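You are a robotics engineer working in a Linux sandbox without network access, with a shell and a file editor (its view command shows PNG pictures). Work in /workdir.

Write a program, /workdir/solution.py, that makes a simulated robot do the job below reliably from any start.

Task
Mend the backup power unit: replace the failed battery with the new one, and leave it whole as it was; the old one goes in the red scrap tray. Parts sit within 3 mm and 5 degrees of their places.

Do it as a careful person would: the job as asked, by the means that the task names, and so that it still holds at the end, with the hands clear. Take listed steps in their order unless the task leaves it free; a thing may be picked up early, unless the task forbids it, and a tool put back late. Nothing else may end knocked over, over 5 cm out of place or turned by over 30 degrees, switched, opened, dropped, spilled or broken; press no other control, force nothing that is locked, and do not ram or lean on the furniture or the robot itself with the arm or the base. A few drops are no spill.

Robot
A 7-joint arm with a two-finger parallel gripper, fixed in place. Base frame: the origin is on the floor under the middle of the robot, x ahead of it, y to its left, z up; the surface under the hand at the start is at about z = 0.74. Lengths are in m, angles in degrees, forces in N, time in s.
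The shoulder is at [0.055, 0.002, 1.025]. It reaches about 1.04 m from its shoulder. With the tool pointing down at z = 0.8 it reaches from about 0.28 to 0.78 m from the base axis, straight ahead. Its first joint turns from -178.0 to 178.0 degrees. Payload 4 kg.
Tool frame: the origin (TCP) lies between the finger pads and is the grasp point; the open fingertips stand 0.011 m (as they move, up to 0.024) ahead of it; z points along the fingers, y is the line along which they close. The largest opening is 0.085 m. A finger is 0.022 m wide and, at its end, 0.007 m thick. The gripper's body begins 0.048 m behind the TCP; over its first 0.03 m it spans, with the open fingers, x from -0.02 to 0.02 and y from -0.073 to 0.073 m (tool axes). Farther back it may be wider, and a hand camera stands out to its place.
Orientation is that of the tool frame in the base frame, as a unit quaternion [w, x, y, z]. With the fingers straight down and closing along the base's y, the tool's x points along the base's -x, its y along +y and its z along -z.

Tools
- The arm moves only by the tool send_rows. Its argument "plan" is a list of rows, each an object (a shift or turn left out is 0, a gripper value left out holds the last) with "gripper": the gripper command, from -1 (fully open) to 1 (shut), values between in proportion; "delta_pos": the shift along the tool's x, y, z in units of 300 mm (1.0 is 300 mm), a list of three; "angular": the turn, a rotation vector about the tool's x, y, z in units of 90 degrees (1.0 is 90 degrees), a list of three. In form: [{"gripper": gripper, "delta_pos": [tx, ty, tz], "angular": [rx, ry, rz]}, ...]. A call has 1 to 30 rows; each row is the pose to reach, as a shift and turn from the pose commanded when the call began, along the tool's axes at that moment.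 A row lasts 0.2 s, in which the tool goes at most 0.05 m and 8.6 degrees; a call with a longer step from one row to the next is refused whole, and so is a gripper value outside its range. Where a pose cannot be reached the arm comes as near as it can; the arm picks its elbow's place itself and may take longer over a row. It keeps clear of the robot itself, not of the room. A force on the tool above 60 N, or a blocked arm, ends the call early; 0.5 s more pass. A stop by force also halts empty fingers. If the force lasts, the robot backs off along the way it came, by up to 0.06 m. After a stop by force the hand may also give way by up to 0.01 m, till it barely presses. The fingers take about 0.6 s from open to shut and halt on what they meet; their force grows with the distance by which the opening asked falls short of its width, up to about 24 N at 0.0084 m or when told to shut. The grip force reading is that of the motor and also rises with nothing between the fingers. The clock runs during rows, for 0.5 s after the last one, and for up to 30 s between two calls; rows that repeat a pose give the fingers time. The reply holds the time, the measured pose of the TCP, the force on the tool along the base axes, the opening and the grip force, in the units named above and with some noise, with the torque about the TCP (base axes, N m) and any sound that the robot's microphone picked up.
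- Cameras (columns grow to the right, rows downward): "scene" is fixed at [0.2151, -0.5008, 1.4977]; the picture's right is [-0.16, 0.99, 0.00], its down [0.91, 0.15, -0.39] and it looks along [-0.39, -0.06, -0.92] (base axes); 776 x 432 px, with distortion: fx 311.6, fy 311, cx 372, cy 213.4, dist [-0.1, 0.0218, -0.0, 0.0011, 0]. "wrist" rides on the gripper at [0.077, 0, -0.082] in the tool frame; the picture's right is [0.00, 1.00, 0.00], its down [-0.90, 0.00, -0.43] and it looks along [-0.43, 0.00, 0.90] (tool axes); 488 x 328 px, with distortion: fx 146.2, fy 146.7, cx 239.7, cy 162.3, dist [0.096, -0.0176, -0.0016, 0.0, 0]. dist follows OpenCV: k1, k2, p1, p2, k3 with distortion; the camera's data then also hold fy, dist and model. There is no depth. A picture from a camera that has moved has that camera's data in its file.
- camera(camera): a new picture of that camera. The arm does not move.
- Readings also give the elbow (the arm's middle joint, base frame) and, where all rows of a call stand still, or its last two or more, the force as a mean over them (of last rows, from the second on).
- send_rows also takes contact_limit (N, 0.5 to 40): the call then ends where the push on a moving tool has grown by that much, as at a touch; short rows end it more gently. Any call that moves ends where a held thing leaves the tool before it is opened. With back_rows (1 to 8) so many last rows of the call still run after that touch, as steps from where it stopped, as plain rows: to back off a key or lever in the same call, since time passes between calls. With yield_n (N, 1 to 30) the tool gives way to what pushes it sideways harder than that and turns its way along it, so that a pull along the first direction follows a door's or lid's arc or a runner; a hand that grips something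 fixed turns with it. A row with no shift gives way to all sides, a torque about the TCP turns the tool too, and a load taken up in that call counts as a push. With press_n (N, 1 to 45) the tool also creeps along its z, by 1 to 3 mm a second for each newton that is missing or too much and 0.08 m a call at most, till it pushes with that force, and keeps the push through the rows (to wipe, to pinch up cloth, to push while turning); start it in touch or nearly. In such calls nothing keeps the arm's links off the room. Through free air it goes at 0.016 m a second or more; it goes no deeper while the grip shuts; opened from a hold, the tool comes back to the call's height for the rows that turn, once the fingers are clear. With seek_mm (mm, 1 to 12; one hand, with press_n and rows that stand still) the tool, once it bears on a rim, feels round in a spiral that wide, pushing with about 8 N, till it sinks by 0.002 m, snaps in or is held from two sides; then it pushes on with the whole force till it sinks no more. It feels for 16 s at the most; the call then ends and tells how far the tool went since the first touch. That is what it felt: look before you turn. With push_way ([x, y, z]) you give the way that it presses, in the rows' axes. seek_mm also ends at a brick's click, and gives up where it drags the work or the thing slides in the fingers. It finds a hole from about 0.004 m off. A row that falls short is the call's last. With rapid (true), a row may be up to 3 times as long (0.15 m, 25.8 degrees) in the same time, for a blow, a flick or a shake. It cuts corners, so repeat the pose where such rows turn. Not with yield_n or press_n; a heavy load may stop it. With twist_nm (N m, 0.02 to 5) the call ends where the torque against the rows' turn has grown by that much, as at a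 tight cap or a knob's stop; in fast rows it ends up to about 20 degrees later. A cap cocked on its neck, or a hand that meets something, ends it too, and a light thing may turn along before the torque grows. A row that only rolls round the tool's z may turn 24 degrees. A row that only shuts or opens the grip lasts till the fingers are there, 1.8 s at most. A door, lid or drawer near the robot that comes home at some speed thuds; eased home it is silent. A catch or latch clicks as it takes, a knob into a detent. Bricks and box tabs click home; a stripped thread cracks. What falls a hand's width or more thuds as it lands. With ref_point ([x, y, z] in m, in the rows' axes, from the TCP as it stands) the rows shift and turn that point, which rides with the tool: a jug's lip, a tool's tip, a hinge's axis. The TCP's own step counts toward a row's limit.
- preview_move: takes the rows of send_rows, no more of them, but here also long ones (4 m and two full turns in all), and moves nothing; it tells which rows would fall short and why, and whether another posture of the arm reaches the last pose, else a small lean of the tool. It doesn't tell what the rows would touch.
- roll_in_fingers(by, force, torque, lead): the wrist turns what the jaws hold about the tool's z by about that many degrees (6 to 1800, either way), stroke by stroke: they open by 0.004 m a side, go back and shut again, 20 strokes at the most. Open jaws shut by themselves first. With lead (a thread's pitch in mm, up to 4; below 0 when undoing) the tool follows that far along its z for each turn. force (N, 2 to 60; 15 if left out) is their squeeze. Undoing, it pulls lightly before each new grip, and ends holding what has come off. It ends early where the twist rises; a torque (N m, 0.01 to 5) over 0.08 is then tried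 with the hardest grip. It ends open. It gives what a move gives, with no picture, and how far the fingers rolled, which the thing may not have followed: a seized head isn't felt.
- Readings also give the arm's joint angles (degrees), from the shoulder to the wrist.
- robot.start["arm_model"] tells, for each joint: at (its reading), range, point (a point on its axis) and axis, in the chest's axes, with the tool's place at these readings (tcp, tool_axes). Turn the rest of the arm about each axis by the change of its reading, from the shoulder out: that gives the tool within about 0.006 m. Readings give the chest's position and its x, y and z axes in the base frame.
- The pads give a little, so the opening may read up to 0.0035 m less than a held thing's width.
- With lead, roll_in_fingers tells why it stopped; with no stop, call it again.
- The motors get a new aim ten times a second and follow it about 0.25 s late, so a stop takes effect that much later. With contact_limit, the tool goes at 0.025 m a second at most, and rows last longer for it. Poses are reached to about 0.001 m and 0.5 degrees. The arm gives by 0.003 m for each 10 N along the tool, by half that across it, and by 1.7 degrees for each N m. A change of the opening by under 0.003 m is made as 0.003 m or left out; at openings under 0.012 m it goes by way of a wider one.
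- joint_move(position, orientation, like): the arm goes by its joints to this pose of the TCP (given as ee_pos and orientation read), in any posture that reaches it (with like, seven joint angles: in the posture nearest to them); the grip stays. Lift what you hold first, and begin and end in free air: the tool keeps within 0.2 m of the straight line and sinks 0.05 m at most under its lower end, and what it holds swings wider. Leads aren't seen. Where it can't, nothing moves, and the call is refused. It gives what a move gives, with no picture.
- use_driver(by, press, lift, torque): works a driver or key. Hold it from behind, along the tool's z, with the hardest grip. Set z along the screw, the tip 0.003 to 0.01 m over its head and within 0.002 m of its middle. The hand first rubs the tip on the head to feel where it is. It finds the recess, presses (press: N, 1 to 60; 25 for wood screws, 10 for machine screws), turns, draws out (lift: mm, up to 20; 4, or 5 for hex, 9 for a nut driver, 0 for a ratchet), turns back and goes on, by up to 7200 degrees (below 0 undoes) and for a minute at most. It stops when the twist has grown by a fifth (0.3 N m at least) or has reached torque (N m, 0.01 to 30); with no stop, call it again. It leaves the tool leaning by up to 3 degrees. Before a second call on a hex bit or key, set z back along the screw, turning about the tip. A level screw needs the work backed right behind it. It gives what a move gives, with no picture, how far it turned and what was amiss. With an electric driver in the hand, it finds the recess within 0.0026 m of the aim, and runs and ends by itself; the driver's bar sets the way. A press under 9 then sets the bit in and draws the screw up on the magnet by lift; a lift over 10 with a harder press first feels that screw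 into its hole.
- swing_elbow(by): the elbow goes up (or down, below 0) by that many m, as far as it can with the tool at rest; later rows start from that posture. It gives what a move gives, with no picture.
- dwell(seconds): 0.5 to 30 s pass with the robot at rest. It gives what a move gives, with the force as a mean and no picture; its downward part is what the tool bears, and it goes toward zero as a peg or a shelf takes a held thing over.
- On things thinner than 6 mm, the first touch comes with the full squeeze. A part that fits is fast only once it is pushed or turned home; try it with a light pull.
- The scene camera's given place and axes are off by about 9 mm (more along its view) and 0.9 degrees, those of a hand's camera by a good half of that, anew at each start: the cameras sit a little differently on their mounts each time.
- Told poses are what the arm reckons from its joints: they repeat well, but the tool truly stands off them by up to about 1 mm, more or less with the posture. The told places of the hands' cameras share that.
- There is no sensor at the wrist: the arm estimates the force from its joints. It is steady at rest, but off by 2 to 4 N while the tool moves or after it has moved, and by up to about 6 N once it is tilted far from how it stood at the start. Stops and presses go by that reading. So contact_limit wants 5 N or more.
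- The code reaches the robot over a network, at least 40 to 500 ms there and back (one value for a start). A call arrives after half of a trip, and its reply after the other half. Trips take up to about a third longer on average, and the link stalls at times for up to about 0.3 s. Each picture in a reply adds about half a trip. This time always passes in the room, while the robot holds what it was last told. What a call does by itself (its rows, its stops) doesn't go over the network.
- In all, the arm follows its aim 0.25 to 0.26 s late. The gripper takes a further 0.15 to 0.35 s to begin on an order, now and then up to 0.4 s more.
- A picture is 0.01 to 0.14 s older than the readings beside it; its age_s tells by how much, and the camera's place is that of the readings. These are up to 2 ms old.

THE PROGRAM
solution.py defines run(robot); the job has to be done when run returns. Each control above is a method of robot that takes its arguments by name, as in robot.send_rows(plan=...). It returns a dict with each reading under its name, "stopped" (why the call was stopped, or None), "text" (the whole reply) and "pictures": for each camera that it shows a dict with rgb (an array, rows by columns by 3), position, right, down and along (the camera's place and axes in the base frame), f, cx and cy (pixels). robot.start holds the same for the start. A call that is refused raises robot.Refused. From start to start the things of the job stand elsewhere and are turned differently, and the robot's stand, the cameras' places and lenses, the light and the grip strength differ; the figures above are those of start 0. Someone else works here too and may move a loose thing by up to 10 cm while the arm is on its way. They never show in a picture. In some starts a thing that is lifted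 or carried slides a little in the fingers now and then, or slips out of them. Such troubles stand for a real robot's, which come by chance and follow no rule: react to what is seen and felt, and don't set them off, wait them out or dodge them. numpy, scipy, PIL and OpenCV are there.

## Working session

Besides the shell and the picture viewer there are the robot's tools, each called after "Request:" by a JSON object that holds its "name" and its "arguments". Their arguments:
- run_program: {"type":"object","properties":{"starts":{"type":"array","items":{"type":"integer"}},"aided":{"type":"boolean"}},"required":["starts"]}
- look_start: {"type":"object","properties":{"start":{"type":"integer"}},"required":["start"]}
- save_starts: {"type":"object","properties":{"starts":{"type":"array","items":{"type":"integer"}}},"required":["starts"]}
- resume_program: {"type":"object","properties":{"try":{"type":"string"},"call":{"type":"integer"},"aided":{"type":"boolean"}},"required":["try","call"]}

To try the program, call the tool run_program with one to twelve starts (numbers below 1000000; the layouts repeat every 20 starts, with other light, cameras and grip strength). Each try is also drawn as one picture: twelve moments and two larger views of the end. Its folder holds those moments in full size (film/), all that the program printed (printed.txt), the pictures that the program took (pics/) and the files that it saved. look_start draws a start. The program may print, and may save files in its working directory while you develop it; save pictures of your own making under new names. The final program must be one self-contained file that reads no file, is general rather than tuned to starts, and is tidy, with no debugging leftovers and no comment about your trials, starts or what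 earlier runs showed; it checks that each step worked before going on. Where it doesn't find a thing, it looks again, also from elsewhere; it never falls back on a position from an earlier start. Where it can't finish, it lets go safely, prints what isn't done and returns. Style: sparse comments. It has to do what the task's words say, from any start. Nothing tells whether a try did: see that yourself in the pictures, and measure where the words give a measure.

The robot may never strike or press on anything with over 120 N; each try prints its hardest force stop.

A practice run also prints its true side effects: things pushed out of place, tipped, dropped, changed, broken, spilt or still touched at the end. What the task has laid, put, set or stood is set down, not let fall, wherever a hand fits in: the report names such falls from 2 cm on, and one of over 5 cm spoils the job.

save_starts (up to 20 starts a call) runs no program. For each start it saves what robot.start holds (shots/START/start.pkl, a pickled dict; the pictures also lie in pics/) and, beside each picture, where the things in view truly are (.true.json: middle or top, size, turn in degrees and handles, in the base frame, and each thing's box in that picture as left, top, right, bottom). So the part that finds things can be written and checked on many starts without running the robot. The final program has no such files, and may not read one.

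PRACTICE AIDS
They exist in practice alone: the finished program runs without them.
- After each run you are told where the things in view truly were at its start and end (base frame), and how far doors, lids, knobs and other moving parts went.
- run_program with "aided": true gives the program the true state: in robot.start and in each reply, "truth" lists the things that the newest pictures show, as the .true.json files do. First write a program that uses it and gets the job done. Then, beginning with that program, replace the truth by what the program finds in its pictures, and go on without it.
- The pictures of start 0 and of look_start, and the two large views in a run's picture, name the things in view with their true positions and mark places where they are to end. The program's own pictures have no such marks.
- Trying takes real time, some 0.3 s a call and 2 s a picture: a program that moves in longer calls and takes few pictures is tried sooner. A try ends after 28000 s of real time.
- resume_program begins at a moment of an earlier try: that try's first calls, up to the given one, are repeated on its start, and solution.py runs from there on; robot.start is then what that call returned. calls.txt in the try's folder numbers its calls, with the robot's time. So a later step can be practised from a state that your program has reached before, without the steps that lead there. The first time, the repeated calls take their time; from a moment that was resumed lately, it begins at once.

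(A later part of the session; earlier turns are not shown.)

```bash
cd /workdir/runs; grep -n "" 011_start2/log.txt | cut -c1-170 | awk '/pick link plug/{n++} n==2||n==3' | head -50; echo; cut -c1-170 011_start12/log.txt | grep -B14 -A22 "left the fingers"; cut -c1-170 011_start12/log.txt | grep -m1 -B32 "not at home"
```

```text
136:== pick link plug
137:     grasp [ 0.    0.   23.26] [  0.   0. 180.] 0.034 0.0s
138:  #87 t151 n13  (149.8 128.3 122.0 y-89.7 t0.3) F [-0.6, -1.7, 0.1] gap 0.0336 0.0 j7 -14  
139:  #88 shot 30 [-0.35  0.18 -0.42] [-0.11 -0.1  -0.01]
140:     track link plug True good 0.93/28 dev 0.55 (150.1 129.5 12.5 y-90.0 t0.1) err(-1.2 2.0 1.5 y0.1 T0)
141:  #89 t152 n2  (150.1 129.0 121.8 y-90.2 t0.3) F [0.7, -1.3, 1.2] gap 0.0336 0.1 j7 -14  
142:  #90 t157 n19 cont=12 (149.9 130.1 35.2 y-90.2 t0.3) F [-0.8, -1.0, 2.9] gap 0.0336 0.0 j7 -8  
143:  #91 shot 31 [-0.01  0.2  -0.3 ] [-0.07 -0.02  0.08]
144:     track link plug False good 0.00/0 dev 20.00 (150.1 129.5 12.5 y-90.0 t0.1) err(-49.2 -59.0 1.5 y-9.9 T90) !!!
145:     spot link plug False 0.1s 
146:  #92 t158 n1  (150.1 130.0 35.5 y-90.2 t0.3) F [-0.9, -1.0, 2.9] gap 0.0 17.5 j7 -8  
147:  #93 t160 n2  (150.1 129.9 35.5 y-90.2 t0.3) F [-0.8, -1.0, 2.9] gap 0.0 17.8 j7 -8  
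148:  #94 t161 n1  (150.1 130.0 35.5 y-90.2 t0.3) F [-0.8, -1.0, 2.9] gap 0.034 0.0 j7 -8  
149:Trying again: the fingers missed the link plug.
150:  #95 t162 n4  (149.8 129.8 122.8 y-90.2 t0.4) F [0.4, -1.2, 0.0] gap 0.034 0.0 j7 -14  
151:== pick link plug
152:     grasp [ 0.    0.   23.26] [  0.   0. 180.] 0.034 0.0s
153:  #96 t163 n2  (149.6 130.0 122.4 y-90.1 t0.3) F [0.5, -1.2, 0.0] gap 0.034 0.1 j7 -14  
154:  #97 shot 32 [-0.19  0.18 -0.43] [-0.08 -0.03 -0.03]
155:     track link plug False good 0.00/0 dev 20.00 (150.1 129.5 12.5 y-90.0 t0.1) err(-49.2 -59.0 1.5 y-9.9 T90) !!!
156:     spot link plug True 0.1s ('(227.7 137.4 11.4 y-93.4 t0.0)', 'err(0.0 1.5 0.4 y-13.3 T90) !!!')
157:     grasp [ 0.    0.   23.26] [  0.   0. 180.] 0.034 0.0s
158:  #98 t165 n3  (227.9 137.9 123.0 y-93.3 t0.3) F [0.1, -1.5, 1.7] gap 0.034 0.1 j7 -26  
159:  #99 shot 33 [-0.21 -0.18 -0.34] [-0.01 -0.07  0.08]
160:     track link plug True good 0.63/19 dev 0.59 (227.8 138.6 11.4 y-93.9 t0.0) err(-0.8 2.4 0.4 y-13.8 T90) !!!
161:  #100 t166 n2  (228.4 138.6 122.9 y-93.7 t0.1) F [-0.9, -1.0, 0.0] gap 0.034 0.1 j7 -26  
162:  #101 t171 n19 cont=12 (227.7 139.2 34.1 y-93.7 t0.3) F [0.3, -0.1, 3.2] gap 0.034 0.0 j7 -22  
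163:  #102 shot 34 [-0.09  0.1  -0.13] [-0.   -0.08 -0.03]
164:     track link plug True good 0.70/21 dev 0.63 (227.4 135.2 11.4 y-93.4 t0.0) err(1.3 -0.2 0.4 y-13.3 T90) !!!
165:  #103 t172 n2  (226.7 135.1 34.7 y-93.7 t0.1) F [-1.4, -0.1, 2.3] gap 0.034 0.1 j7 -22  
166:  #104 t173 n1  (226.9 135.1 34.8 y-93.3 t0.1) F [-1.7, 0.8, 1.4] gap 0.014 21.6 j7 -22  
167:  #105 t174 n2  (226.9 135.1 34.8 y-93.3 t0.1) F [-1.7, 0.7, 1.5] gap 0.014 21.4 j7 -22  
168:  #106 t175 n1  (226.9 135.1 34.8 y-93.3 t0.1) F [-1.9, 0.6, 1.2] gap 0.034 0.0 j7 -22  
169:Trying again: the fingers missed the link plug.
170:  #107 t177 n4  (226.9 135.6 123.4 y-93.3 t0.1) F [-0.9, -1.4, 0.3] gap 0.034 0.1 j7 -26  

     track power unit True good 0.98/105 dev 0.19 [482.9 -271.6 y44.69] err(-0.8 1.7 0.0 y-0.3 T0)
  #32 t57 n2  (32.0 0.0 123.3 y-90.1 t0.3) F [-0.5, 0.4, -0.7] gap 0.0332 0.1 j7 -9  
  #33 t59 n9 cont=12 (31.6 0.1 84.1 y-90.1 t0.3) F [-0.5, 0.4, -0.8] gap 0.0332 0.2 j7 -8  
  #34 shot 13 [-0.19  0.01  0.4 ] [ 0.03  0.01 -0.03]
     track link plug True good 0.93/26 dev 0.54 (30.6 -0.0 61.5 y-90.3 t0.0) err(-1.3 0.9 0.5 y-0.6 T0)
  #35 t61 n2  (30.3 -0.2 84.4 y-90.1 t0.3) F [-1.8, 0.8, -0.8] gap 0.0332 0.0 j7 -8  
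  #36 t62 n1  (31.0 -0.2 85.0 y-90.0 t0.3) F [0.3, 1.7, 2.7] gap 0.0219 32.1 j7 -8  
  #37 t64 n5  (30.5 -0.1 105.8 y-90.1 t0.3) F [-1.7, 0.1, -0.5] gap 0.0219 31.7 j7 -8 pop 
== lay link plug
  #38 t65 n3  (30.3 0.2 133.2 y-90.1 t0.3) F [-0.5, -0.2, -0.7] gap 0.0219 32.2 j7 -9  
  #39 t67 n7  (-128.0 -5.5 133.2 y-89.5 t0.3) F [0.0, 0.0, -0.7] gap 0.0219 31.2 j7 10  
  #40 shot 14 [-0.41 -0.22  0.22] [ 0.11  0.01 -0.07]
     grip good 0.60/12 dev 0.32 [-0.26  0.33 23.49] [   0.27   -0.31 -179.88] (-128.8 -5.2 109.9 y-89.8 t0.1) err(-1.0 1.1 0.9 y-0.1 T1)
  #41 t70 n22 cont=9 (-128.1 -5.4 86.0 y-89.5 t0.2) F [-0.8, 0.2, -0.1] gap 0.0 24.5 j7 11  stopped in row 10: the held thing left the tool; the commanded pose is
The link plug left the fingers.
  #42 t71 n2  (-128.3 -5.2 123.2 y-89.6 t0.3) F [0.4, -1.1, -1.0] gap 0.0 24.9 j7 10  
== locate link plug
  #43 t72 n3  (-128.5 -5.2 200.3 y-92.1 t0.1) F [0.0, -0.2, -1.4] gap 0.0848 0.1 j7 7  
  #44 shot 15 [0.43 0.49 0.12] [ 0.1  -0.02  0.02]
     spot link plug True 0.3s ('(-127.5 -2.3 11.5 y-90.1 t0.0)', 'err(-1.1 3.0 0.5 y-0.4 T0) !!!')
== pick link plug
     grasp [ 0.    0.   23.26] [  0.   0. 180.] 0.034 0.1s
  #45 t75 n3  (-127.8 -2.7 122.8 y-90.1 t0.1) F [0.3, 0.4, -0.8] gap 0.0343 0.1 j7 10  
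  #46 shot 16 [-0.3   0.25  0.53] [-0.01 -0.04 -0.05]
     track link plug True good 0.97/29 dev 0.62 (-128.2 -2.0 11.5 y-90.3 t0.0) err(-1.9 2.8 0.5 y-0.6 T0) !!!
  #47 t76 n2  (-127.8 -2.7 122.8 y-90.1 t0.1) F [0.2, 0.4, -0.8] gap 0.0343 0.1 j7 10  
  #48 t81 n19 cont=12 (-128.3 -1.8 34.6 y-90.2 t0.1) F [-0.2, 0.3, -0.6] gap 0.0343 0.0 j7 12  
  #49 shot 17 [-0.23  0.02  0.49] [ 0.03 -0.01  0.08]
     track link plug True good 1.00/30 dev 0.36 (-128.6 -3.5 11.5 y-90.1 t0.0) err(-1.2 1.4 0.5 y-0.4 T0)
  #50 t82 n2  (-128.8 -3.5 35.0 y-90.1 t0.1) F [-0.7, 0.2, 0.3] gap 0.0343 0.1 j7 12  
  #51 t84 n1  (-128.7 -3.4 35.0 y-90.1 t0.1) F [-0.6, 0.4, 0.4] gap 0.0219 31.9 j7 12  
  #52 t85 n5  (-128.3 -3.1 55.6 y-90.1 t0.1) F [-1.2, 0.2, -1.7] gap 0.0219 31.5 j7 11  
== lay link plug
  #53 t87 n5  (-128.5 -3.7 133.4 y-90.1 t0.1) F [-0.6, 0.1, -1.9] gap 0.0219 31.7 j7 10  
  #54 t88 n2  (-128.8 -4.8 132.4 y-90.1 t0.1) F [-0.2, -0.2, -1.5] gap 0.0219 31.5 j7 10  
  #55 shot 18 [-0.45  0.33  0.11] [ 0.04  0.   -0.06]
     grip good 0.70/14 dev 0.32 [ 0.49  0.55 23.48] [  0.18   0.03 179.9 ] (-129.4 -4.7 109.0 y-90.3 t0.1) err(-0.8 1.0 0.0 y0.4 T0)
== pick link plug
     grasp [ 0.    0.   23.26] [  0.   0. 180.] 0.034 0.0s
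  #97 t162 n14  (-128.0 -3.6 122.8 y-90.2 t0.1) F [-0.5, 0.2, -0.9] gap 0.0335 0.0 j7 9  
  #98 shot 30 [0.14 0.24 0.43] [0.09 0.1  0.08]
     track link plug True good 1.00/30 dev 0.55 (-127.7 -4.2 11.5 y-90.1 t0.1) err(-1.0 2.1 0.5 y-0.6 T0)
  #99 t163 n2  (-128.0 -4.0 122.9 y-90.1 t0.2) F [-1.0, 0.3, -0.3] gap 0.0335 0.2 j7 9  
  #100 t168 n19 cont=12 (-127.8 -4.6 34.6 y-90.1 t0.4) F [-1.4, 0.9, -1.2] gap 0.0335 0.1 j7 11  
  #101 shot 31 [-0.13  0.16  0.47] [ 0.07  0.1  -0.05]
     track link plug True good 1.00/30 dev 0.34 (-128.3 -5.3 11.5 y-89.9 t0.1) err(-0.6 1.0 0.5 y-0.5 T0)
  #102 t169 n2  (-128.1 -5.4 34.6 y-90.1 t0.4) F [-1.4, 1.3, -1.4] gap 0.0335 0.1 j7 11  
  #103 t170 n1  (-128.1 -5.4 34.6 y-90.1 t0.4) F [-1.3, 1.3, -1.4] gap 0.0219 31.4 j7 11  
  #104 t172 n5  (-128.0 -5.2 55.9 y-90.1 t0.4) F [-0.6, 0.5, -1.5] gap 0.0219 31.8 j7 10  
== insert link plug
  #105 t174 n5  (-128.3 -5.4 132.5 y-90.1 t0.4) F [-0.4, 0.0, -1.3] gap 0.0219 31.6 j7 9  
  #106 t176 n7  (31.8 0.0 131.8 y-90.1 t0.3) F [-1.3, -0.3, -1.7] gap 0.0219 32.4 j7 -10  
  #107 shot 32 [-0.38 -0.15  0.29] [ 0.02  0.02 -0.03]
     grip good 0.65/13 dev 0.33 [ 0.09  0.85 23.08] [  0.1   -0.13 179.7 ] (30.7 0.1 109.0 y-90.2 t0.0) err(-0.9 1.1 -0.0 y0.2 T0)
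     track power unit True good 1.00/110 dev 0.19 [483.2 -272.0 y44.66] err(-0.6 1.3 0.0 y-0.3 T0)
  #108 t177 n2  (32.6 0.1 132.0 y-89.8 t0.4) F [-1.1, 0.5, -1.6] gap 0.0219 31.5 j7 -9  
  #109 t180 n9 cont=12 (32.5 0.8 96.3 y-89.8 t0.3) F [-0.3, 0.5, -1.5] gap 0.0219 31.8 j7 -9  
  #110 shot 33 [ 0.04 -0.3   0.4 ] [0.04 0.02 0.  ]
     grip good 0.60/12 dev 0.86 [ 0.73  0.8  21.9 ] [  0.25   0.33 179.67] (31.6 -0.2 74.8 y-90.1 t0.4) err(-1.2 1.0 1.8 y0.6 T0)
     track power unit True good 0.87/86 dev 0.17 [483.2 -271.8 y44.72] err(-0.5 1.5 0.0 y-0.3 T0)
  #111 t181 n2  (32.1 0.2 95.3 y-89.9 t0.6) F [-0.5, -0.6, -1.5] gap 0.0219 31.6 j7 -9  
== press_home link plug
  #112 t184 n10  (31.3 0.3 83.7 y-89.9 t0.1) F [-8.9, 4.4, 23.2] gap 0.0219 31.4 j7 -8 snap 
  #113 t186 n4  (31.3 0.3 83.8 y-89.9 t0.1) F [-2.1, -1.2, -0.2] gap 0.0219 31.4 j7 -8  
  #114 t187 n1  (31.7 0.4 83.8 y-89.8 t0.4) F [-1.0, -0.1, 0.0] gap 0.034 0.3 j7 -8  
  #115 t188 n2  (31.5 0.4 124.0 y-89.8 t0.3) F [-1.7, 0.5, -0.9] gap 0.034 0.0 j7 -9  
  #116 shot 34 [-0.09  0.12 -0.01] [ 0.05  0.07 -0.05]
     track power unit True good 1.00/108 dev 0.18 [483.1 -271.9 y44.70] err(-0.6 1.4 0.0 y-0.3 T0)
     track link plug True good 0.93/28 dev 0.47 (31.0 4.4 61.5 y-90.7 t0.0) err(-4.0 4.0 0.5 y-1.0 T0) !!!
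Trying again: the link plug is not at home.
```

```bash
cd /workdir/dev; wc -l *.py; cat mk.sh; cat p1_head.py
```

```text
    30 dv.py
    99 harness.py
    56 lib0.py
     9 mont.py
   257 p1_head.py
   220 p2_vision.py
   153 p3_arm.py
   433 p4_job.py
  1063 sol.py
     8 t1.py
    64 t2.py
    70 t3.py
    12 t4.py
    11 t5.py
    12 t6.py
    17 t7.py
    21 t8.py
    27 v0.py
   477 vis.py
  3039 total
#!/bin/bash
cd /workdir/dev
cat p1_head.py p2_vision.py > vis.py
if [ -f p3_arm.py ]; then cat p1_head.py p2_vision.py p3_arm.py p4_job.py > sol.py; fi
if [ "$1" = final ]; then cp sol.py ../solution.py; elif [ "$1" = dev ]; then cat sol.py harness.py > ../solution.py; fi
"""Replace the failed battery of the backup power unit.

Cover off, link plug out, failed battery into the scrap tray, new battery in, plug and cover back.
Things are found by colour and measured by fitting their edges in the wrist camera's pictures.
Poses are 4 x 4 matrices in the base frame; lengths are in m, angles in degrees.
"""
import copy
import functools
import itertools

import cv2
import numpy as np
from scipy.ndimage import gaussian_filter1d, map_coordinates
from scipy.spatial.transform import Rotation

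MAT_Z = 0.746
MAT_RGB = np.array([122.0, 157.0, 135.0])
MAX_GAP = 0.085


class Trouble(Exception):
    """A step did not work; it may be tried again."""


class Lost(Trouble):
    """The held part has left the fingers."""


class GiveUp(Exception):
    """The job can't go on."""


# ---------------------------------------------------------------- poses

def pose(p=(0, 0, 0), yaw=0.0, pitch=0.0, roll=0.0):
    T = np.eye(4)
    T[:3, :3] = Rotation.from_euler('ZYX', [yaw, pitch, roll], degrees=True).as_matrix()
    T[:3, 3] = p
    return T


def twist(d):
    T = np.eye(4)
    T[:3, :3] = cv2.Rodrigues(np.array(d[3:6], float))[0]
    T[:3, 3] = d[:3]
    return T


def inv(T):
    return np.linalg.inv(T)


def apply(T, points):
    return np.asarray(points) @ T[:3, :3].T + T[:3, 3]


def shifted(T, dx=0.0, dy=0.0, dz=0.0):
    T = T.copy()
    T[:3, 3] += (dx, dy, dz)
    return T


def at_height(T, z):
    return shifted(T, dz=z - T[2, 3])


def wrap(angle):
    return (angle + 180) % 360 - 180


def yaw_of(T):
    return np.degrees(np.arctan2(T[1, 0] + T[0, 1] * -np.sign(T[2, 2]), T[0, 0] + T[1, 1] * np.sign(T[2, 2])))


def tilt_of(T):
    return np.degrees(np.arccos(np.clip(T[2, 2], -1, 1)))


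def apart(A, B):
    """Distance and angle between two poses."""
    turn = Rotation.from_matrix(A[:3, :3].T @ B[:3, :3]).magnitude()
    return np.linalg.norm(A[:3, 3] - B[:3, 3]), np.degrees(turn)


def near(A, B, distance, angle):
    return bool(np.all(np.less(apart(A, B), (distance, angle))))


def tool_down(p, yaw, lean=0.0):
    return pose(p, yaw) @ pose(roll=180) @ pose(pitch=lean)


def corners(centre, half):
    return np.array(centre) + np.array(list(itertools.product((-1, 1), repeat=3))) * half


# ---------------------------------------------------------------- models of the things

# Colour mixes that are higher inside an outline than outside it.
BRIGHT = np.array([0.4, 0.2, 0.4])
GREEN = np.array([0.2, 0.8, 0.0])
WARM = np.array([0.7, 0.0, -0.7])
RED = np.array([0.8, -0.8, 0.0])
BLUE = np.array([-1.0, 0.0, 1.0])
SLATE = np.array([-0.25, -1.1, 1.0])


def edge(middle, along, length, face, side, mix, weight, flat, fillet=0.0):
    """Sample rows: point, direction, the two face normals, colour mix, weight, flatness, fillet."""
    s = np.linspace(-length, length, int(np.clip(length / 0.003, 2, 14)))
    rest = np.r_[along, face, side, mix, weight, flat, fillet]
    return np.c_[np.array(middle) + s[:, None] * along, np.tile(rest, (len(s), 1))]


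def outline(centre, half, mix, weight=1.0, margin=0.003, sides=((0, 1), (0, -1), (1, 1), (1, -1))):
    """The edges of a flat rectangle that faces up."""
    axes = np.eye(3)
    return np.vstack([edge(centre + axes[k] * sign * half[k], axes[1 - k], half[1 - k] - margin,
                           axes[2], axes[k] * sign, mix, weight, 1) for k, sign in sides])


def silhouette(centre, half, mix, weight=1.0, margin=0.004, fillet=0.0):
    """The edges of a box; each counts only where it bounds the box in the picture."""
    axes, rows = np.eye(3), []
    for k, a, b in itertools.product(range(3), (-1, 1), (-1, 1)):
        i, j = (k + 1) % 3, (k + 2) % 3
        if half[k] > margin:
            middle = centre + axes[i] * a * (half[i] - fillet) + axes[j] * b * (half[j] - fillet)
            rows.append(edge(middle, axes[k], half[k] - margin, axes[i] * a, axes[j] * b, mix, weight, 0, fillet))
    return np.vstack(rows)


class Model:
    """A thing in its own frame (z up): solid boxes, edges, and coloured patches as seen from above.

    A patch is (colour, weight, x, y, half x, half y); later patches cover earlier ones.
    """

    def __init__(self, name, boxes, edges, patches, patch_z, symmetric=False):
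        self.name, self.boxes, self.edges = name, np.array(boxes), np.vstack(edges)
        self.patches, self.patch_z, self.symmetric = patches, patch_z, symmetric
        self.points = np.vstack([corners(*box) for box in boxes])
        low, high = self.points.min(0), self.points.max(0)
        self.bottom = low[2]
        self.face = outline(np.r_[(low + high)[:2] / 2, patch_z], (high - low) / 2, BRIGHT, margin=0)[:, :3]

    def distance(self, T, points):
        """The least distance of some points from the thing at T; below zero inside it."""
        d = abs(apply(inv(T), points)[:, None] - self.boxes[:, 0]) - self.boxes[:, 1]
        return np.min(np.linalg.norm(np.maximum(d, 0), axis=-1) + np.minimum(d.max(-1), 0))


class Part(Model):
    """A thing that is handled.

    The jaws close along its y on `width`, from `slack` more, with their tips at `tip_z`. In the unit it sits at
    `home`, meets its seat `entry` above that, and snaps in if it has a `catch`.
    """

    def __init__(self, name, width, slack, tip_z, home, entry, catch, **model):
        super().__init__(name, **model)
        self.width, self.slack, self.tip_z = width, slack, tip_z
        self.home, self.entry, self.catch = home, entry, catch


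def battery(name, label_mix, label, body, terminals):
    top = 0.026
    edges = [outline((-0.015, 0, top), (0.029, 0.016), label_mix)]
    edges += [outline((0.032, y, top), (0.007, 0.006), mix, 0.6) for y, mix in terminals]
    patches = [(body, 1, 0, 0, 0.0485, 0.0215), (label, 1.5, -0.015, 0, 0.029, 0.016),
               ('red', 0.4, 0.032, 0.012, 0.007, 0.006), ('blue', 0.4, 0.032, -0.012, 0.007, 0.006)]
    return Part(name, width=0.043, slack=0.010, tip_z=0.005, home=pose((-0.0003, 0, 0.032)), entry=0.022, catch=False,
                boxes=[((0, 0, 0), (0.0485, 0.0215, top))], edges=edges, patches=patches, patch_z=top)


def power_unit(closed):
    """The unit's frame lies on the mat under the middle of the battery bay, with x toward the outlets."""
    boxes = [((-0.066, 0, RIM / 2), (0.003, 0.056, RIM / 2)), ((0.1046, 0, RIM / 2), (0.0416, 0.056, RIM / 2)),
             ((0, 0, 0.003), (0.063, 0.048, 0.003))]
    case = silhouette((0.0386, 0, RIM / 2), (0.1075, 0.056, RIM / 2), BRIGHT, margin=0.01)
    case = case[case[:, 2] > RIM - 1e-4]
    edges = [case[case[:, 0] > 0.072] if closed else case]
    patches = [('green', 0.5, 0.0386, 0, 0.15, 0.1), ('white', 1, 0.0386, 0, 0.1075, 0.056)]
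    for s in (-1, 1):
        boxes += [((0, s * 0.052, RIM / 2), (0.063, 0.004, RIM / 2)),
                  ((0, s * 0.035, 0.014), (0.063, 0.0125, 0.014)), ((s * 0.056, 0, 0.014), (0.007, 0.048, 0.014)),
                  ((0.0313, s * 0.0315, 0.029), (0.008, 0.007, 0.029))]
        edges.append(outline((0.1053, s * 0.025, RIM + 0.0005), (0.024, 0.017), -BRIGHT, margin=0.005))
        patches.append(('dark', 0.5, 0.1053, s * 0.025, 0.024, 0.017))
    if closed:
        edges.append(silhouette((0, 0, RIM + 0.0015), (0.067, 0.052, 0.0015), SLATE, margin=0.007))
        patches.append(('slate', 1, 0, 0, 0.067, 0.052))
    else:
        edges.append(outline((0, 0, RIM), (0.063, 0.048), -BRIGHT, 0.5, margin=0.006))
        patches.append((None, 0, 0, 0, 0.063, 0.048))
    return Model('power unit', boxes, edges, patches, RIM)


RIM = 0.076
UNIT, UNIT_CLOSED = power_unit(False), power_unit(True)
TRAY = Model('scrap tray',
             boxes=[((0, 0, 0.002), (0.075, 0.055, 0.002))]
             + [((0, s * 0.052, 0.012), (0.075, 0.003, 0.012)) for s in (-1, 1)]
             + [((s * 0.072, 0, 0.012), (0.003, 0.055, 0.012)) for s in (-1, 1)],
             edges=[silhouette((0, 0, 0.012), (0.075, 0.055, 0.012), RED, margin=0.012, fillet=0.002)],
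             patches=[('not red', 0.7, 0, 0, 0.09, 0.07), ('red', 1, 0, 0, 0.075, 0.055)],
             patch_z=0.022, symmetric=True)
COVER = Part('cover', width=0.016, slack=0.020, tip_z=-0.003, home=pose((0, 0, 0.084)), entry=0.006, catch=True,
             boxes=[((0, 0, -0.0065), (0.067, 0.052, 0.0015)), ((0, 0, -0.011), (0.062, 0.047, 0.003)),
                    ((0, 0, 0.0045), (0.032, 0.008, 0.0095))],
             edges=[silhouette((0, 0, -0.0065), (0.067, 0.052, 0.0015), SLATE, margin=0.007)],
             patches=[('not slate', 0.7, 0, 0, 0.08, 0.065), ('slate', 1, 0, 0, 0.067, 0.052)],
             patch_z=-0.005, symmetric=True)
PLUG = Part('link plug', width=0.022, slack=0.012, tip_z=-0.001, home=pose((0.0313, 0, 0.0615), yaw=-90),
            entry=0.0085, catch=True,
            boxes=[((0, 0, 0.004), (0.037, 0.011, 0.0075))]
            + [((s * 0.0315, 0, -0.0075), (0.004, 0.005, 0.004)) for s in (-1, 1)],
            edges=[silhouette((0, 0, 0.004), (0.037, 0.011, 0.0075), WARM, margin=0.003, fillet=0.002)],
            patches=[('not warm', 0.7, 0, 0, 0.048, 0.022), ('warm', 1, 0, 0, 0.037, 0.011)],
            patch_z=0.008, symmetric=True)
OLD = battery('failed battery', WARM, 'warm', 'grey', [(-0.012, BLUE)])
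NEW = battery('new battery', GREEN, 'pale', 'dark', [(0.012, RED), (-0.012, BLUE)])


def tip_ahead(gap):
    """How far the fingertips stand ahead of the TCP."""
    return np.sqrt(0.0575 ** 2 - (gap / 2 - 0.0057) ** 2) - 0.033


def hand_pieces(gap):
    """Convex pieces of the gripper in the tool frame."""
    g, t = gap / 2, tip_ahead(gap)
    profiles = [(0.011, [(g, t), (g + 0.0075, t), (g + 0.009, t - 0.0375), (g, t - 0.0375)]),
                (0.013, [(g + 0.001, t - 0.0375), (g + 0.009, t - 0.019), (g + 0.014, t - 0.034), (g + 0.001, t - 0.05)]),
                (0.013, [(g + 0.01, t - 0.035), (g + 0.02, t - 0.041), (g + 0.032, t - 0.047), (g + 0.032, t - 0.057),
                         (g + 0.001, t - 0.05)]),
                (0.0195, [(g + 0.001, t - 0.042), (g + 0.012, t - 0.039), (g + 0.014, t - 0.047), (0.02, -0.08),
                          (0.007, -0.078)]),
                (0.012, [(g + 0.02, t - 0.05), (g + 0.032, t - 0.05), (0.068, -0.07), (0.068, -0.092), (0.03, -0.09)]),
                (0.02, [(0, -0.05), (0.015, -0.05), (0.03, -0.062), (0.04, -0.09), (0, -0.09)]),
                (0.037, [(0, -0.076), (0.022, -0.08), (0.03, -0.1), (0, -0.1)])]
    return [np.array([(a * half, s * y, z) for y, z in points for a in (-1, 1)])
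            for half, points in profiles for s in (-1, 1)]


@functools.lru_cache
def hand_points(gap):
    """Points on the gripper and its camera, for clearances."""
    points = [corners((0.075, 0, -0.092), (0.025, 0.04, 0.02)), corners((0, 0, -0.15), (0.045, 0.045, 0.04))]
    for piece in hand_pieces(gap):
        ring = piece.reshape(-1, 2, 3)
        for s in (0, 1 / 3, 2 / 3):
            between = ring + s * (np.roll(ring, 1, axis=0) - ring)
            points += [between[:, 0], between[:, 1], between.mean(1)]
    return np.vstack(points)
```

```bash
cd /workdir/dev; cat p2_vision.py
```

```text
# ---------------------------------------------------------------- pictures

MOUNT = pose((0.077, 0, -0.082), pitch=-25.5) @ pose(yaw=90)


def ramp(x, low, high):
    return np.clip((x - low) / (high - low), 0, 1)


def colour_map(rgb, name):
    """How well each pixel, balanced on the mat, fits a named colour (0 to 1)."""
    if name.startswith('not '):
        return 1 - colour_map(rgb, name[4:])
    r, g, b = np.moveaxis(np.log(rgb + 10), -1, 0)
    level = rgb.mean(-1)
    neutral = ramp(np.hypot(r - g, b - g), 0.22, 0.14)
    return {'green': lambda: ramp(g - r, 0.1, 0.18) * ramp(g - b, 0.05, 0.11) * ramp(level, 35, 60),
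            'warm': lambda: ramp(np.minimum(r, g) - b, 0.15, 0.35) * ramp(r - g, -0.22, -0.1),
            'red': lambda: ramp(r - g, 0.25, 0.55) * ramp(g - b, 0.6, 0.4),
            'blue': lambda: ramp(b - r, 0.2, 0.45) * ramp(b - g, 0.1, 0.25),
            'slate': lambda: ramp(b - r, 0.08, 0.15) * ramp(b - g, 0.02, 0.06) * ramp(level, 35, 55),
            'white': lambda: neutral * ramp(level, 110, 150),
            'pale': lambda: ramp(g - np.maximum(r, b), -0.08, -0.04) * ramp(abs(r - b), 0.35, 0.25) * ramp(level, 60, 100),
            'grey': lambda: neutral,
            'dark': lambda: ramp(level, 115, 80)}[name]()


class Lens:
    """What is learnt about the wrist camera: the error of its mount, and how far bright edges spread (px)."""

    def __init__(self):
        self.error, self.spread = np.zeros(6), 0.7


class Shot:
    """A picture with its geometry; for the wrist camera also the tool's pose and what the hand hides."""

    def __init__(self, picture, lens=None, gap=MAX_GAP):
        self.lens, self.gap = lens, gap
        self.f = np.array([picture['f'], picture.get('fy', picture['f'])])
        self.c = np.array([picture['cx'], picture['cy']])
        self.dist = picture.get('dist', np.zeros(5))
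        u, _, vt = np.linalg.svd(np.array([picture['right'], picture['down'], picture['along']]).T)
        self.told = pose(picture['position'])
        self.told[:3, :3] = u @ vt
        self.tool = self.told @ inv(MOUNT)
        raw = np.asarray(picture['rgb'], np.float32)
        smooth = cv2.blur(raw, (3, 3))
        mat = smooth[colour_map(smooth, 'green') > 0.9]
        self.rgb = raw * (MAT_RGB / np.median(mat, axis=0) if len(mat) > 500 else np.ones(3)).astype(np.float32)
        self.free = np.ones(raw.shape[:2], np.uint8)
        if lens:
            for piece in hand_pieces(gap):
                self.hide(apply(self.tool, piece))

    @property
    def camera(self):
        return self.tool @ twist(self.lens.error) @ MOUNT if self.lens else self.told

    def project(self, points):
        camera = self.camera
        q = (points - camera[:3, 3]) @ camera[:3, :3]
        xy = q[..., :2] / np.maximum(q[..., 2:], 1e-3)
        radius = np.linalg.norm(xy, axis=-1, keepdims=True)
        beyond = np.maximum(radius / 2.0, 1)
        x, y = np.moveaxis(xy / beyond, -1, 0)
        k1, k2, p1, p2, k3 = self.dist
        r2 = x * x + y * y
        radial = 1 + r2 * (k1 + r2 * (k2 + r2 * k3))
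        bent = np.stack([x * radial + 2 * p1 * x * y + p2 * (r2 + 2 * x * x),
                         y * radial + p1 * (r2 + 2 * y * y) + 2 * p2 * x * y], -1)
        return bent * np.minimum(beyond, 20) * self.f + self.c

    def hide(self, points, grow=3):
        """Leave out the part of the picture that a convex body covers."""
        hull = cv2.convexHull(np.round(self.project(points)).astype(np.int32))
        cv2.fillConvexPoly(self.free, hull, 0)
        cv2.polylines(self.free, [hull], True, 0, 2 * grow - 1)

    def sees(self, pixels, border=2):
        h, w = self.free.shape
        x, y = np.moveaxis(np.round(pixels).astype(int), -1, 0)
        inside = (x >= border) & (x < w - border) & (y >= border) & (y < h - border)
        return inside & (self.free[np.clip(y, 0, h - 1), np.clip(x, 0, w - 1)] > 0)

    def from_above(self, frame, half, step):
        """The picture redrawn on the frame's xy plane: colours, where they are valid, and the grid's points."""
        x, y = np.meshgrid(np.arange(-half[0], half[0], step), np.arange(-half[1], half[1], step))
        points = apply(frame, np.stack([x, y, np.zeros_like(x)], -1))
        pixels = self.project(points).astype(np.float32)
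        return cv2.remap(self.rgb, pixels[..., 0], pixels[..., 1], cv2.INTER_LINEAR), self.sees(pixels), points


def search(shot, model, frame, half):
    """The best few matches of the model's patches, upright at the frame's height: scores (0 to 1) and poses."""
    size = max(np.hypot(abs(p[2]) + p[4], abs(p[3]) + p[5]) for p in model.patches)
    step = 0.004 if size > 0.08 else 0.0025
    rgb, valid, points = shot.from_above(shifted(frame, dz=model.patch_z), np.add(half, size), step)
    maps = {p[0]: np.where(valid, colour_map(rgb, p[0]), 0.4).astype(np.float32) for p in model.patches if p[0]}
    n = int(size / step)
    x, y = np.meshgrid(*[np.arange(-n, n + 1) * step] * 2)
    matches = []
    for yaw in (range(-90, 90, 5) if model.symmetric else range(0, 360, 5)):
        c, s = np.cos(np.radians(yaw)), np.sin(np.radians(yaw))
        owner = np.full(x.shape, -1)
        for i, (_, _, px, py, hx, hy) in enumerate(model.patches):
            owner[(abs(c * x + s * y - px) <= hx) & (abs(c * y - s * x - py) <= hy)] = i
        score = 0
        for i, (colour, weight, *_) in enumerate(model.patches):
            if colour:
                kernel = ((owner == i) / (owner == i).sum()).astype(np.float32)
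                mean = cv2.matchTemplate(maps[colour], kernel, cv2.TM_CCORR)
                score = score + weight * np.log(np.maximum(mean, 0) + 0.05)
        row, col = np.unravel_index(np.argmax(score), score.shape)
        matches.append((np.exp(score[row, col] / sum(p[1] for p in model.patches)) - 0.05,
                        pose(points[row + n, col + n] - (0, 0, model.patch_z), yaw_of(frame) + yaw)))
    best = []
    for score, T in sorted(matches, key=lambda match: -match[0]):
        if score > 0.52 and len(best) < 4 and not any(near(T, other, 0.015, 18) for _, other in best):
            best.append((score, T))
    return best


class Edges:
    """Where a shot shows the edges of a model, looked for within a radius (px) of where a pose puts them."""

    def __init__(self, shot, edges, T, radius):
        eye = apply(inv(T), shot.camera[:3, 3])
        ray = eye - edges[:, :3]
        ray /= np.linalg.norm(ray, axis=1, keepdims=True)
        face, side = np.sum(ray * edges[:, 6:9], 1), np.sum(ray * edges[:, 9:12], 1)
        flat = edges[:, 16] > 0
        keep = np.where(flat, face > 0.3, face * side < 0)
        edges, ray, flat = edges[keep], ray[keep], flat[keep]
        out = np.cross(edges[:, 3:6], ray)
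        out /= np.linalg.norm(out, axis=1, keepdims=True) + 1e-9
        out *= np.sign(np.sum(out * (edges[:, 9:12] + ~flat[:, None] * edges[:, 6:9]), 1))[:, None]
        points = edges[:, :3] + out * edges[:, 17:]
        at = shot.project(apply(T, points))
        along = shot.project(apply(T, points + 1e-4 * edges[:, 3:6])) - at
        along /= np.linalg.norm(along, axis=1, keepdims=True) + 1e-12
        normal = along[:, ::-1] * (1, -1)
        normal *= np.sign(np.sum(normal * (shot.project(apply(T, points + 1e-4 * out)) - at), 1))[:, None]
        seen = shot.sees(at, 5)
        edges, points, at, along, normal = (a[seen] for a in (edges, points, at, along, normal))

        offsets = np.arange(-radius - 2.5, radius + 2.6, 0.5)
        grid = (at[:, None, None] + offsets[:, None, None] * normal[:, None, None]
                + np.array([-1.0, 0, 1])[:, None] * along[:, None, None])
        colours = np.stack([map_coordinates(shot.rgb[..., k], [grid[..., 1], grid[..., 0]], order=1, mode='nearest')
                            for k in range(3)], -1).mean(2)
        fall = -2 * gaussian_filter1d(np.sum(colours * edges[:, None, 12:15], -1), 1.5, order=1, mode='nearest')
        rows = np.arange(len(at))
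        k = 5 + np.argmax((fall * np.exp(-0.5 * (offsets / (radius + 1)) ** 2))[:, 5:-5], axis=1)
        for _ in range(2):
            k = np.clip(k + np.argmax([fall[rows, k - 1], fall[rows, k], fall[rows, k + 1]], 0) - 1, 5, len(offsets) - 6)
        before, peak, after = fall[rows, k - 1], fall[rows, k], fall[rows, k + 1]
        found = (peak > 4) & (peak >= before) & (peak >= after)
        offset = offsets[k] + 0.25 * (before - after) / np.minimum(before - 2 * peak + after, -1e-6)
        inner, outer = colours[rows, k - 5].mean(-1), colours[rows, k + 5].mean(-1)

        self.shot, self.count = shot, len(at)
        self.points, self.normal = points[found], normal[found]
        self.pixels = (at + offset[:, None] * normal)[found]
        self.contrast = ((inner - outer) / (inner + outer + 1))[found]
        self.weight = (edges[:, 15] * ramp(peak, 0, 12))[found]

    def misses(self, T):
        gap = np.sum((self.shot.project(apply(T, self.points)) - self.pixels) * self.normal, 1)
        return gap + self.shot.lens.spread * self.contrast


def solve(residuals, x, sigma, scale):
    """Robust Gauss-Newton steps on x, held to zero by a prior of width sigma; also gives x's deviations."""
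    for _ in range(4):
        r, weight = residuals(x)
        J = np.stack([(residuals(x + 1e-5 * e)[0] - r) / 1e-5 for e in np.eye(len(x))], 1)
        w = weight / (1 + (r / scale) ** 2) / max(scale, 0.6) ** 2
        H = J.T @ (J * w[:, None]) + np.diag(sigma ** -2)
        x = x - np.linalg.solve(H, J.T @ (w * r) + x / sigma ** 2)
    return x, np.sqrt(np.diag(np.linalg.inv(H)))


def freedom(shift, turn):
    return np.r_[np.maximum(shift, 1e-6), np.radians(np.maximum(turn, 1e-4))]


FLAT = freedom((0.02, 0.02, 0), (0, 0, 15))
FREE = freedom((0.02, 0.02, 0.02), (20, 20, 15))
IN_JAWS = freedom((0.01, 0.0007, 0.01), (0.7, 15, 0.7))
UNMOVED = freedom((0.001, 0.0007, 0.0002), (0.2, 0.2, 0.5))
MOUNT_ERROR = freedom((0.005, 0.005, 0.005), (0.6, 0.6, 0.6))


class Fit:
    """A pose refined on the edges in some shots; `good` is the share of the visible edge points that agree."""

    def __init__(self, shots, edges, start, sigma, radii=(6, 4, 2.5, 1.5), calibrate=False):
        lens = shots[0].lens
        x = np.zeros(6)
        if calibrate:
            x, sigma = np.r_[x, lens.error, lens.spread], np.r_[sigma, MOUNT_ERROR, 1.0]

        def residuals(x):
            if calibrate:
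                lens.error, lens.spread = x[6:12], x[12]
            T = start @ twist(x)
            return np.concatenate([e.misses(T) for e in found]), np.concatenate([e.weight for e in found])

        for radius in radii:
            found = [Edges(shot, edges, start @ twist(x), radius) for shot in shots]
            x, self.deviation = solve(residuals, x, sigma, radius / 4)
        self.pose = start @ twist(x)
        self.hits = int(np.sum(abs(residuals(x)[0]) < 0.9))
        self.good = self.hits / max(sum(e.count for e in found), 20)

    def holds(self, share=0.6, within=0.001):
        return self.good >= share and max(self.deviation[:2]) < within
```

```bash
cd /workdir/dev; cat p3_arm.py
```

```text
# ---------------------------------------------------------------- the arm

WRIST_BACK, ARM_LENGTH = 0.31, 0.715
PLAY = freedom((0.0012, 0.0012, 0.0012), (0.8, 0.8, 0.8))


class Arm:
    """Moves the tool, keeping track of its measured pose and its commanded one, and watches over what it holds."""

    def __init__(self, robot):
        self.robot, self.width = robot, None
        start = robot.start
        joints = np.array(start['arm_model']['point']) + start['chest position']
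        self.shoulder = np.r_[joints[0, :2], joints[1, 2]]
        self.offset = Shot(start['pictures']['wrist']).tool[:3, 3] - start['ee_pos']
        self.note(start)
        self.aim = self.tool

    def note(self, reply):
        self.reply, self.gap = reply, reply['finger_gap']
        self.tool = pose(reply['ee_pos'] + self.offset)
        self.tool[:3, :3] = Rotation.from_quat(np.roll(reply['orientation'], -1)).as_matrix()

    def heard(self, sound):
        return sound in str(self.reply.get('heard'))

    def send(self, plan, end=None, **options):
        """Run rows that end at a pose; tells whether they ran to their end."""
        self.note(self.robot.send_rows(plan=plan, **options))
        stopped = self.reply['stopped']
        if end is not None:
            # The joints follow with some play: small misses are averaged, large ones are taken as real.
            miss = np.r_[self.tool[:3, 3] - end[:3, 3], Rotation.from_matrix(self.tool[:3, :3] @ end[:3, :3].T).as_rotvec()]
            miss = np.where(abs(miss) < PLAY, 0.25 * miss, miss)
            self.aim = shifted(end, *miss[:3])
            self.aim[:3, :3] = twist(miss)[:3, :3] @ end[:3, :3]
        if self.width and ('left the tool' in str(stopped) or not self.grips(self.width)):
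            self.width = None
            raise Lost('it left the fingers')
        return not stopped

    def grips(self, width):
        return abs(self.gap - width + 0.001) < 0.004 and self.reply['grasp_force'] > 3

    def azimuth(self, T):
        return np.degrees(np.arctan2(T[1, 3] - self.shoulder[1], T[0, 3] - self.shoulder[0]))

    def radius(self, T):
        return np.linalg.norm(T[:2, 3] - self.shoulder[:2])

    def roll(self, T):
        """About where the last joint stands with the tool at T."""
        return wrap(yaw_of(T) - self.azimuth(T))

    def overreach(self, T):
        stretch = np.linalg.norm(T[:3, 3] - WRIST_BACK * T[:3, 2] - self.shoulder) - ARM_LENGTH
        return max(stretch, 0.26 - self.radius(T))

    def within_reach(self, T):
        """T, drawn along its radius to where the arm gets there."""
        for _ in range(40):
            if self.overreach(T) > 0:
                way = (T[:2, 3] - self.shoulder[:2]) / self.radius(T)
                T = shifted(T, *(way * (0.01 if self.radius(T) < 0.35 else -0.01)))
        return T

    def path(self, goal, step):
        """Poses on an arc round the shoulder, turning the way that keeps the last joint in its range."""
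        start = self.aim
        swing = wrap(self.azimuth(goal) - self.azimuth(start))
        turn = wrap(yaw_of(goal) - yaw_of(start))
        roll = self.reply['joint angles'][6] + turn - swing
        if abs(roll) > 175:
            turn -= 360 * np.sign(roll)
        lean = Rotation.from_matrix((inv(start) @ pose(yaw=-turn) @ goal)[:3, :3]).as_rotvec()
        first, last = (np.array([self.azimuth(start) + s, self.radius(T), T[2, 3]]) for s, T in ((0, start), (swing, goal)))
        length = np.linalg.norm((last - first) * (np.radians(max(first[1], last[1])), 1, 1))
        n = int(max(length / step, np.hypot(turn, np.degrees(np.linalg.norm(lean))) / 7.5)) + 1
        for s in np.arange(1, n + 1) / n:
            azimuth, radius, z = first + s * (last - first)
            T = pose(yaw=s * turn) @ start @ twist(np.r_[0, 0, 0, s * lean])
            T[:3, 3] = apply(pose((*self.shoulder[:2], z), azimuth), (radius, 0, 0))
            yield T

    def move(self, goal, step=0.04, gap=None, **options):
        """Go to a pose; tells whether the move ran to its end."""
        poses = list(self.path(goal, step))
        for i in range(0, len(poses), 22):
            plan = []
            for T in poses[i:i + 22]:
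                D = inv(self.aim) @ T
                plan.append({'delta_pos': (D[:3, 3] / 0.3).tolist(),
                             'angular': (Rotation.from_matrix(D[:3, :3]).as_rotvec(degrees=True) / 90).tolist()})
                if gap is not None:
                    plan[-1]['gripper'] = 1 - 2 * gap / MAX_GAP
            if not self.send(plan + plan[-1:], T, **options):
                return False
        return True

    def go(self, goal, step=0.04, gap=None):
        """Go to a pose through free air."""
        for _ in range(2):
            self.move(goal, step, gap)
            if near(self.tool, goal, 0.008, 3):
                return
        raise Trouble('the arm did not get to its place')

    def settle(self, goal):
        for _ in range(2):
            if not near(self.aim, goal, 0.0004, 0.3):
                self.move(goal, 0.02)

    def push(self, z):
        """Aim at a height that lies under what the tool bears on, then take the load off; tells if a catch snapped."""
        aim = at_height(self.aim, z)
        done = self.move(aim, 0.003)
        snapped = self.heard('snap')
        if done:
            self.aim = aim
            self.move(at_height(aim, self.tool[2, 3]), 0.005)
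        return snapped

    def feel_in(self, force):
        """Press down and feel round for the seat; tells if a catch snapped."""
        self.send([{}] * 5, press_n=force, seek_mm=4)
        self.aim = self.tool
        return self.heard('snap')

    def open(self, gap):
        self.width = None
        self.send([{'gripper': 1 - 2 * gap / MAX_GAP}])

    def close_on(self, width):
        self.send([{'gripper': 1.0}])
        if not self.grips(width):
            self.send([{'gripper': 1.0}] * 2)
        if self.grips(width):
            self.width = width
        return self.width is not None

    def square_up(self):
        """Bring the arm to its plain posture, elbow up and camera outward, about where it stands."""
        goal = self.within_reach(tool_down(self.tool[:3, 3], self.azimuth(self.tool)))
        if abs(self.reply['joint angles'][2]) > 40:
            try:
                self.note(self.robot.joint_move(position=goal[:3, 3].tolist(),
                                                orientation=np.roll(Rotation.from_matrix(goal[:3, :3]).as_quat(), 1).tolist(),
                                                like=[self.azimuth(goal), 15, 0, 85, 0, 80, 0]))
                self.aim = self.tool
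            except self.robot.Refused:
                pass
```

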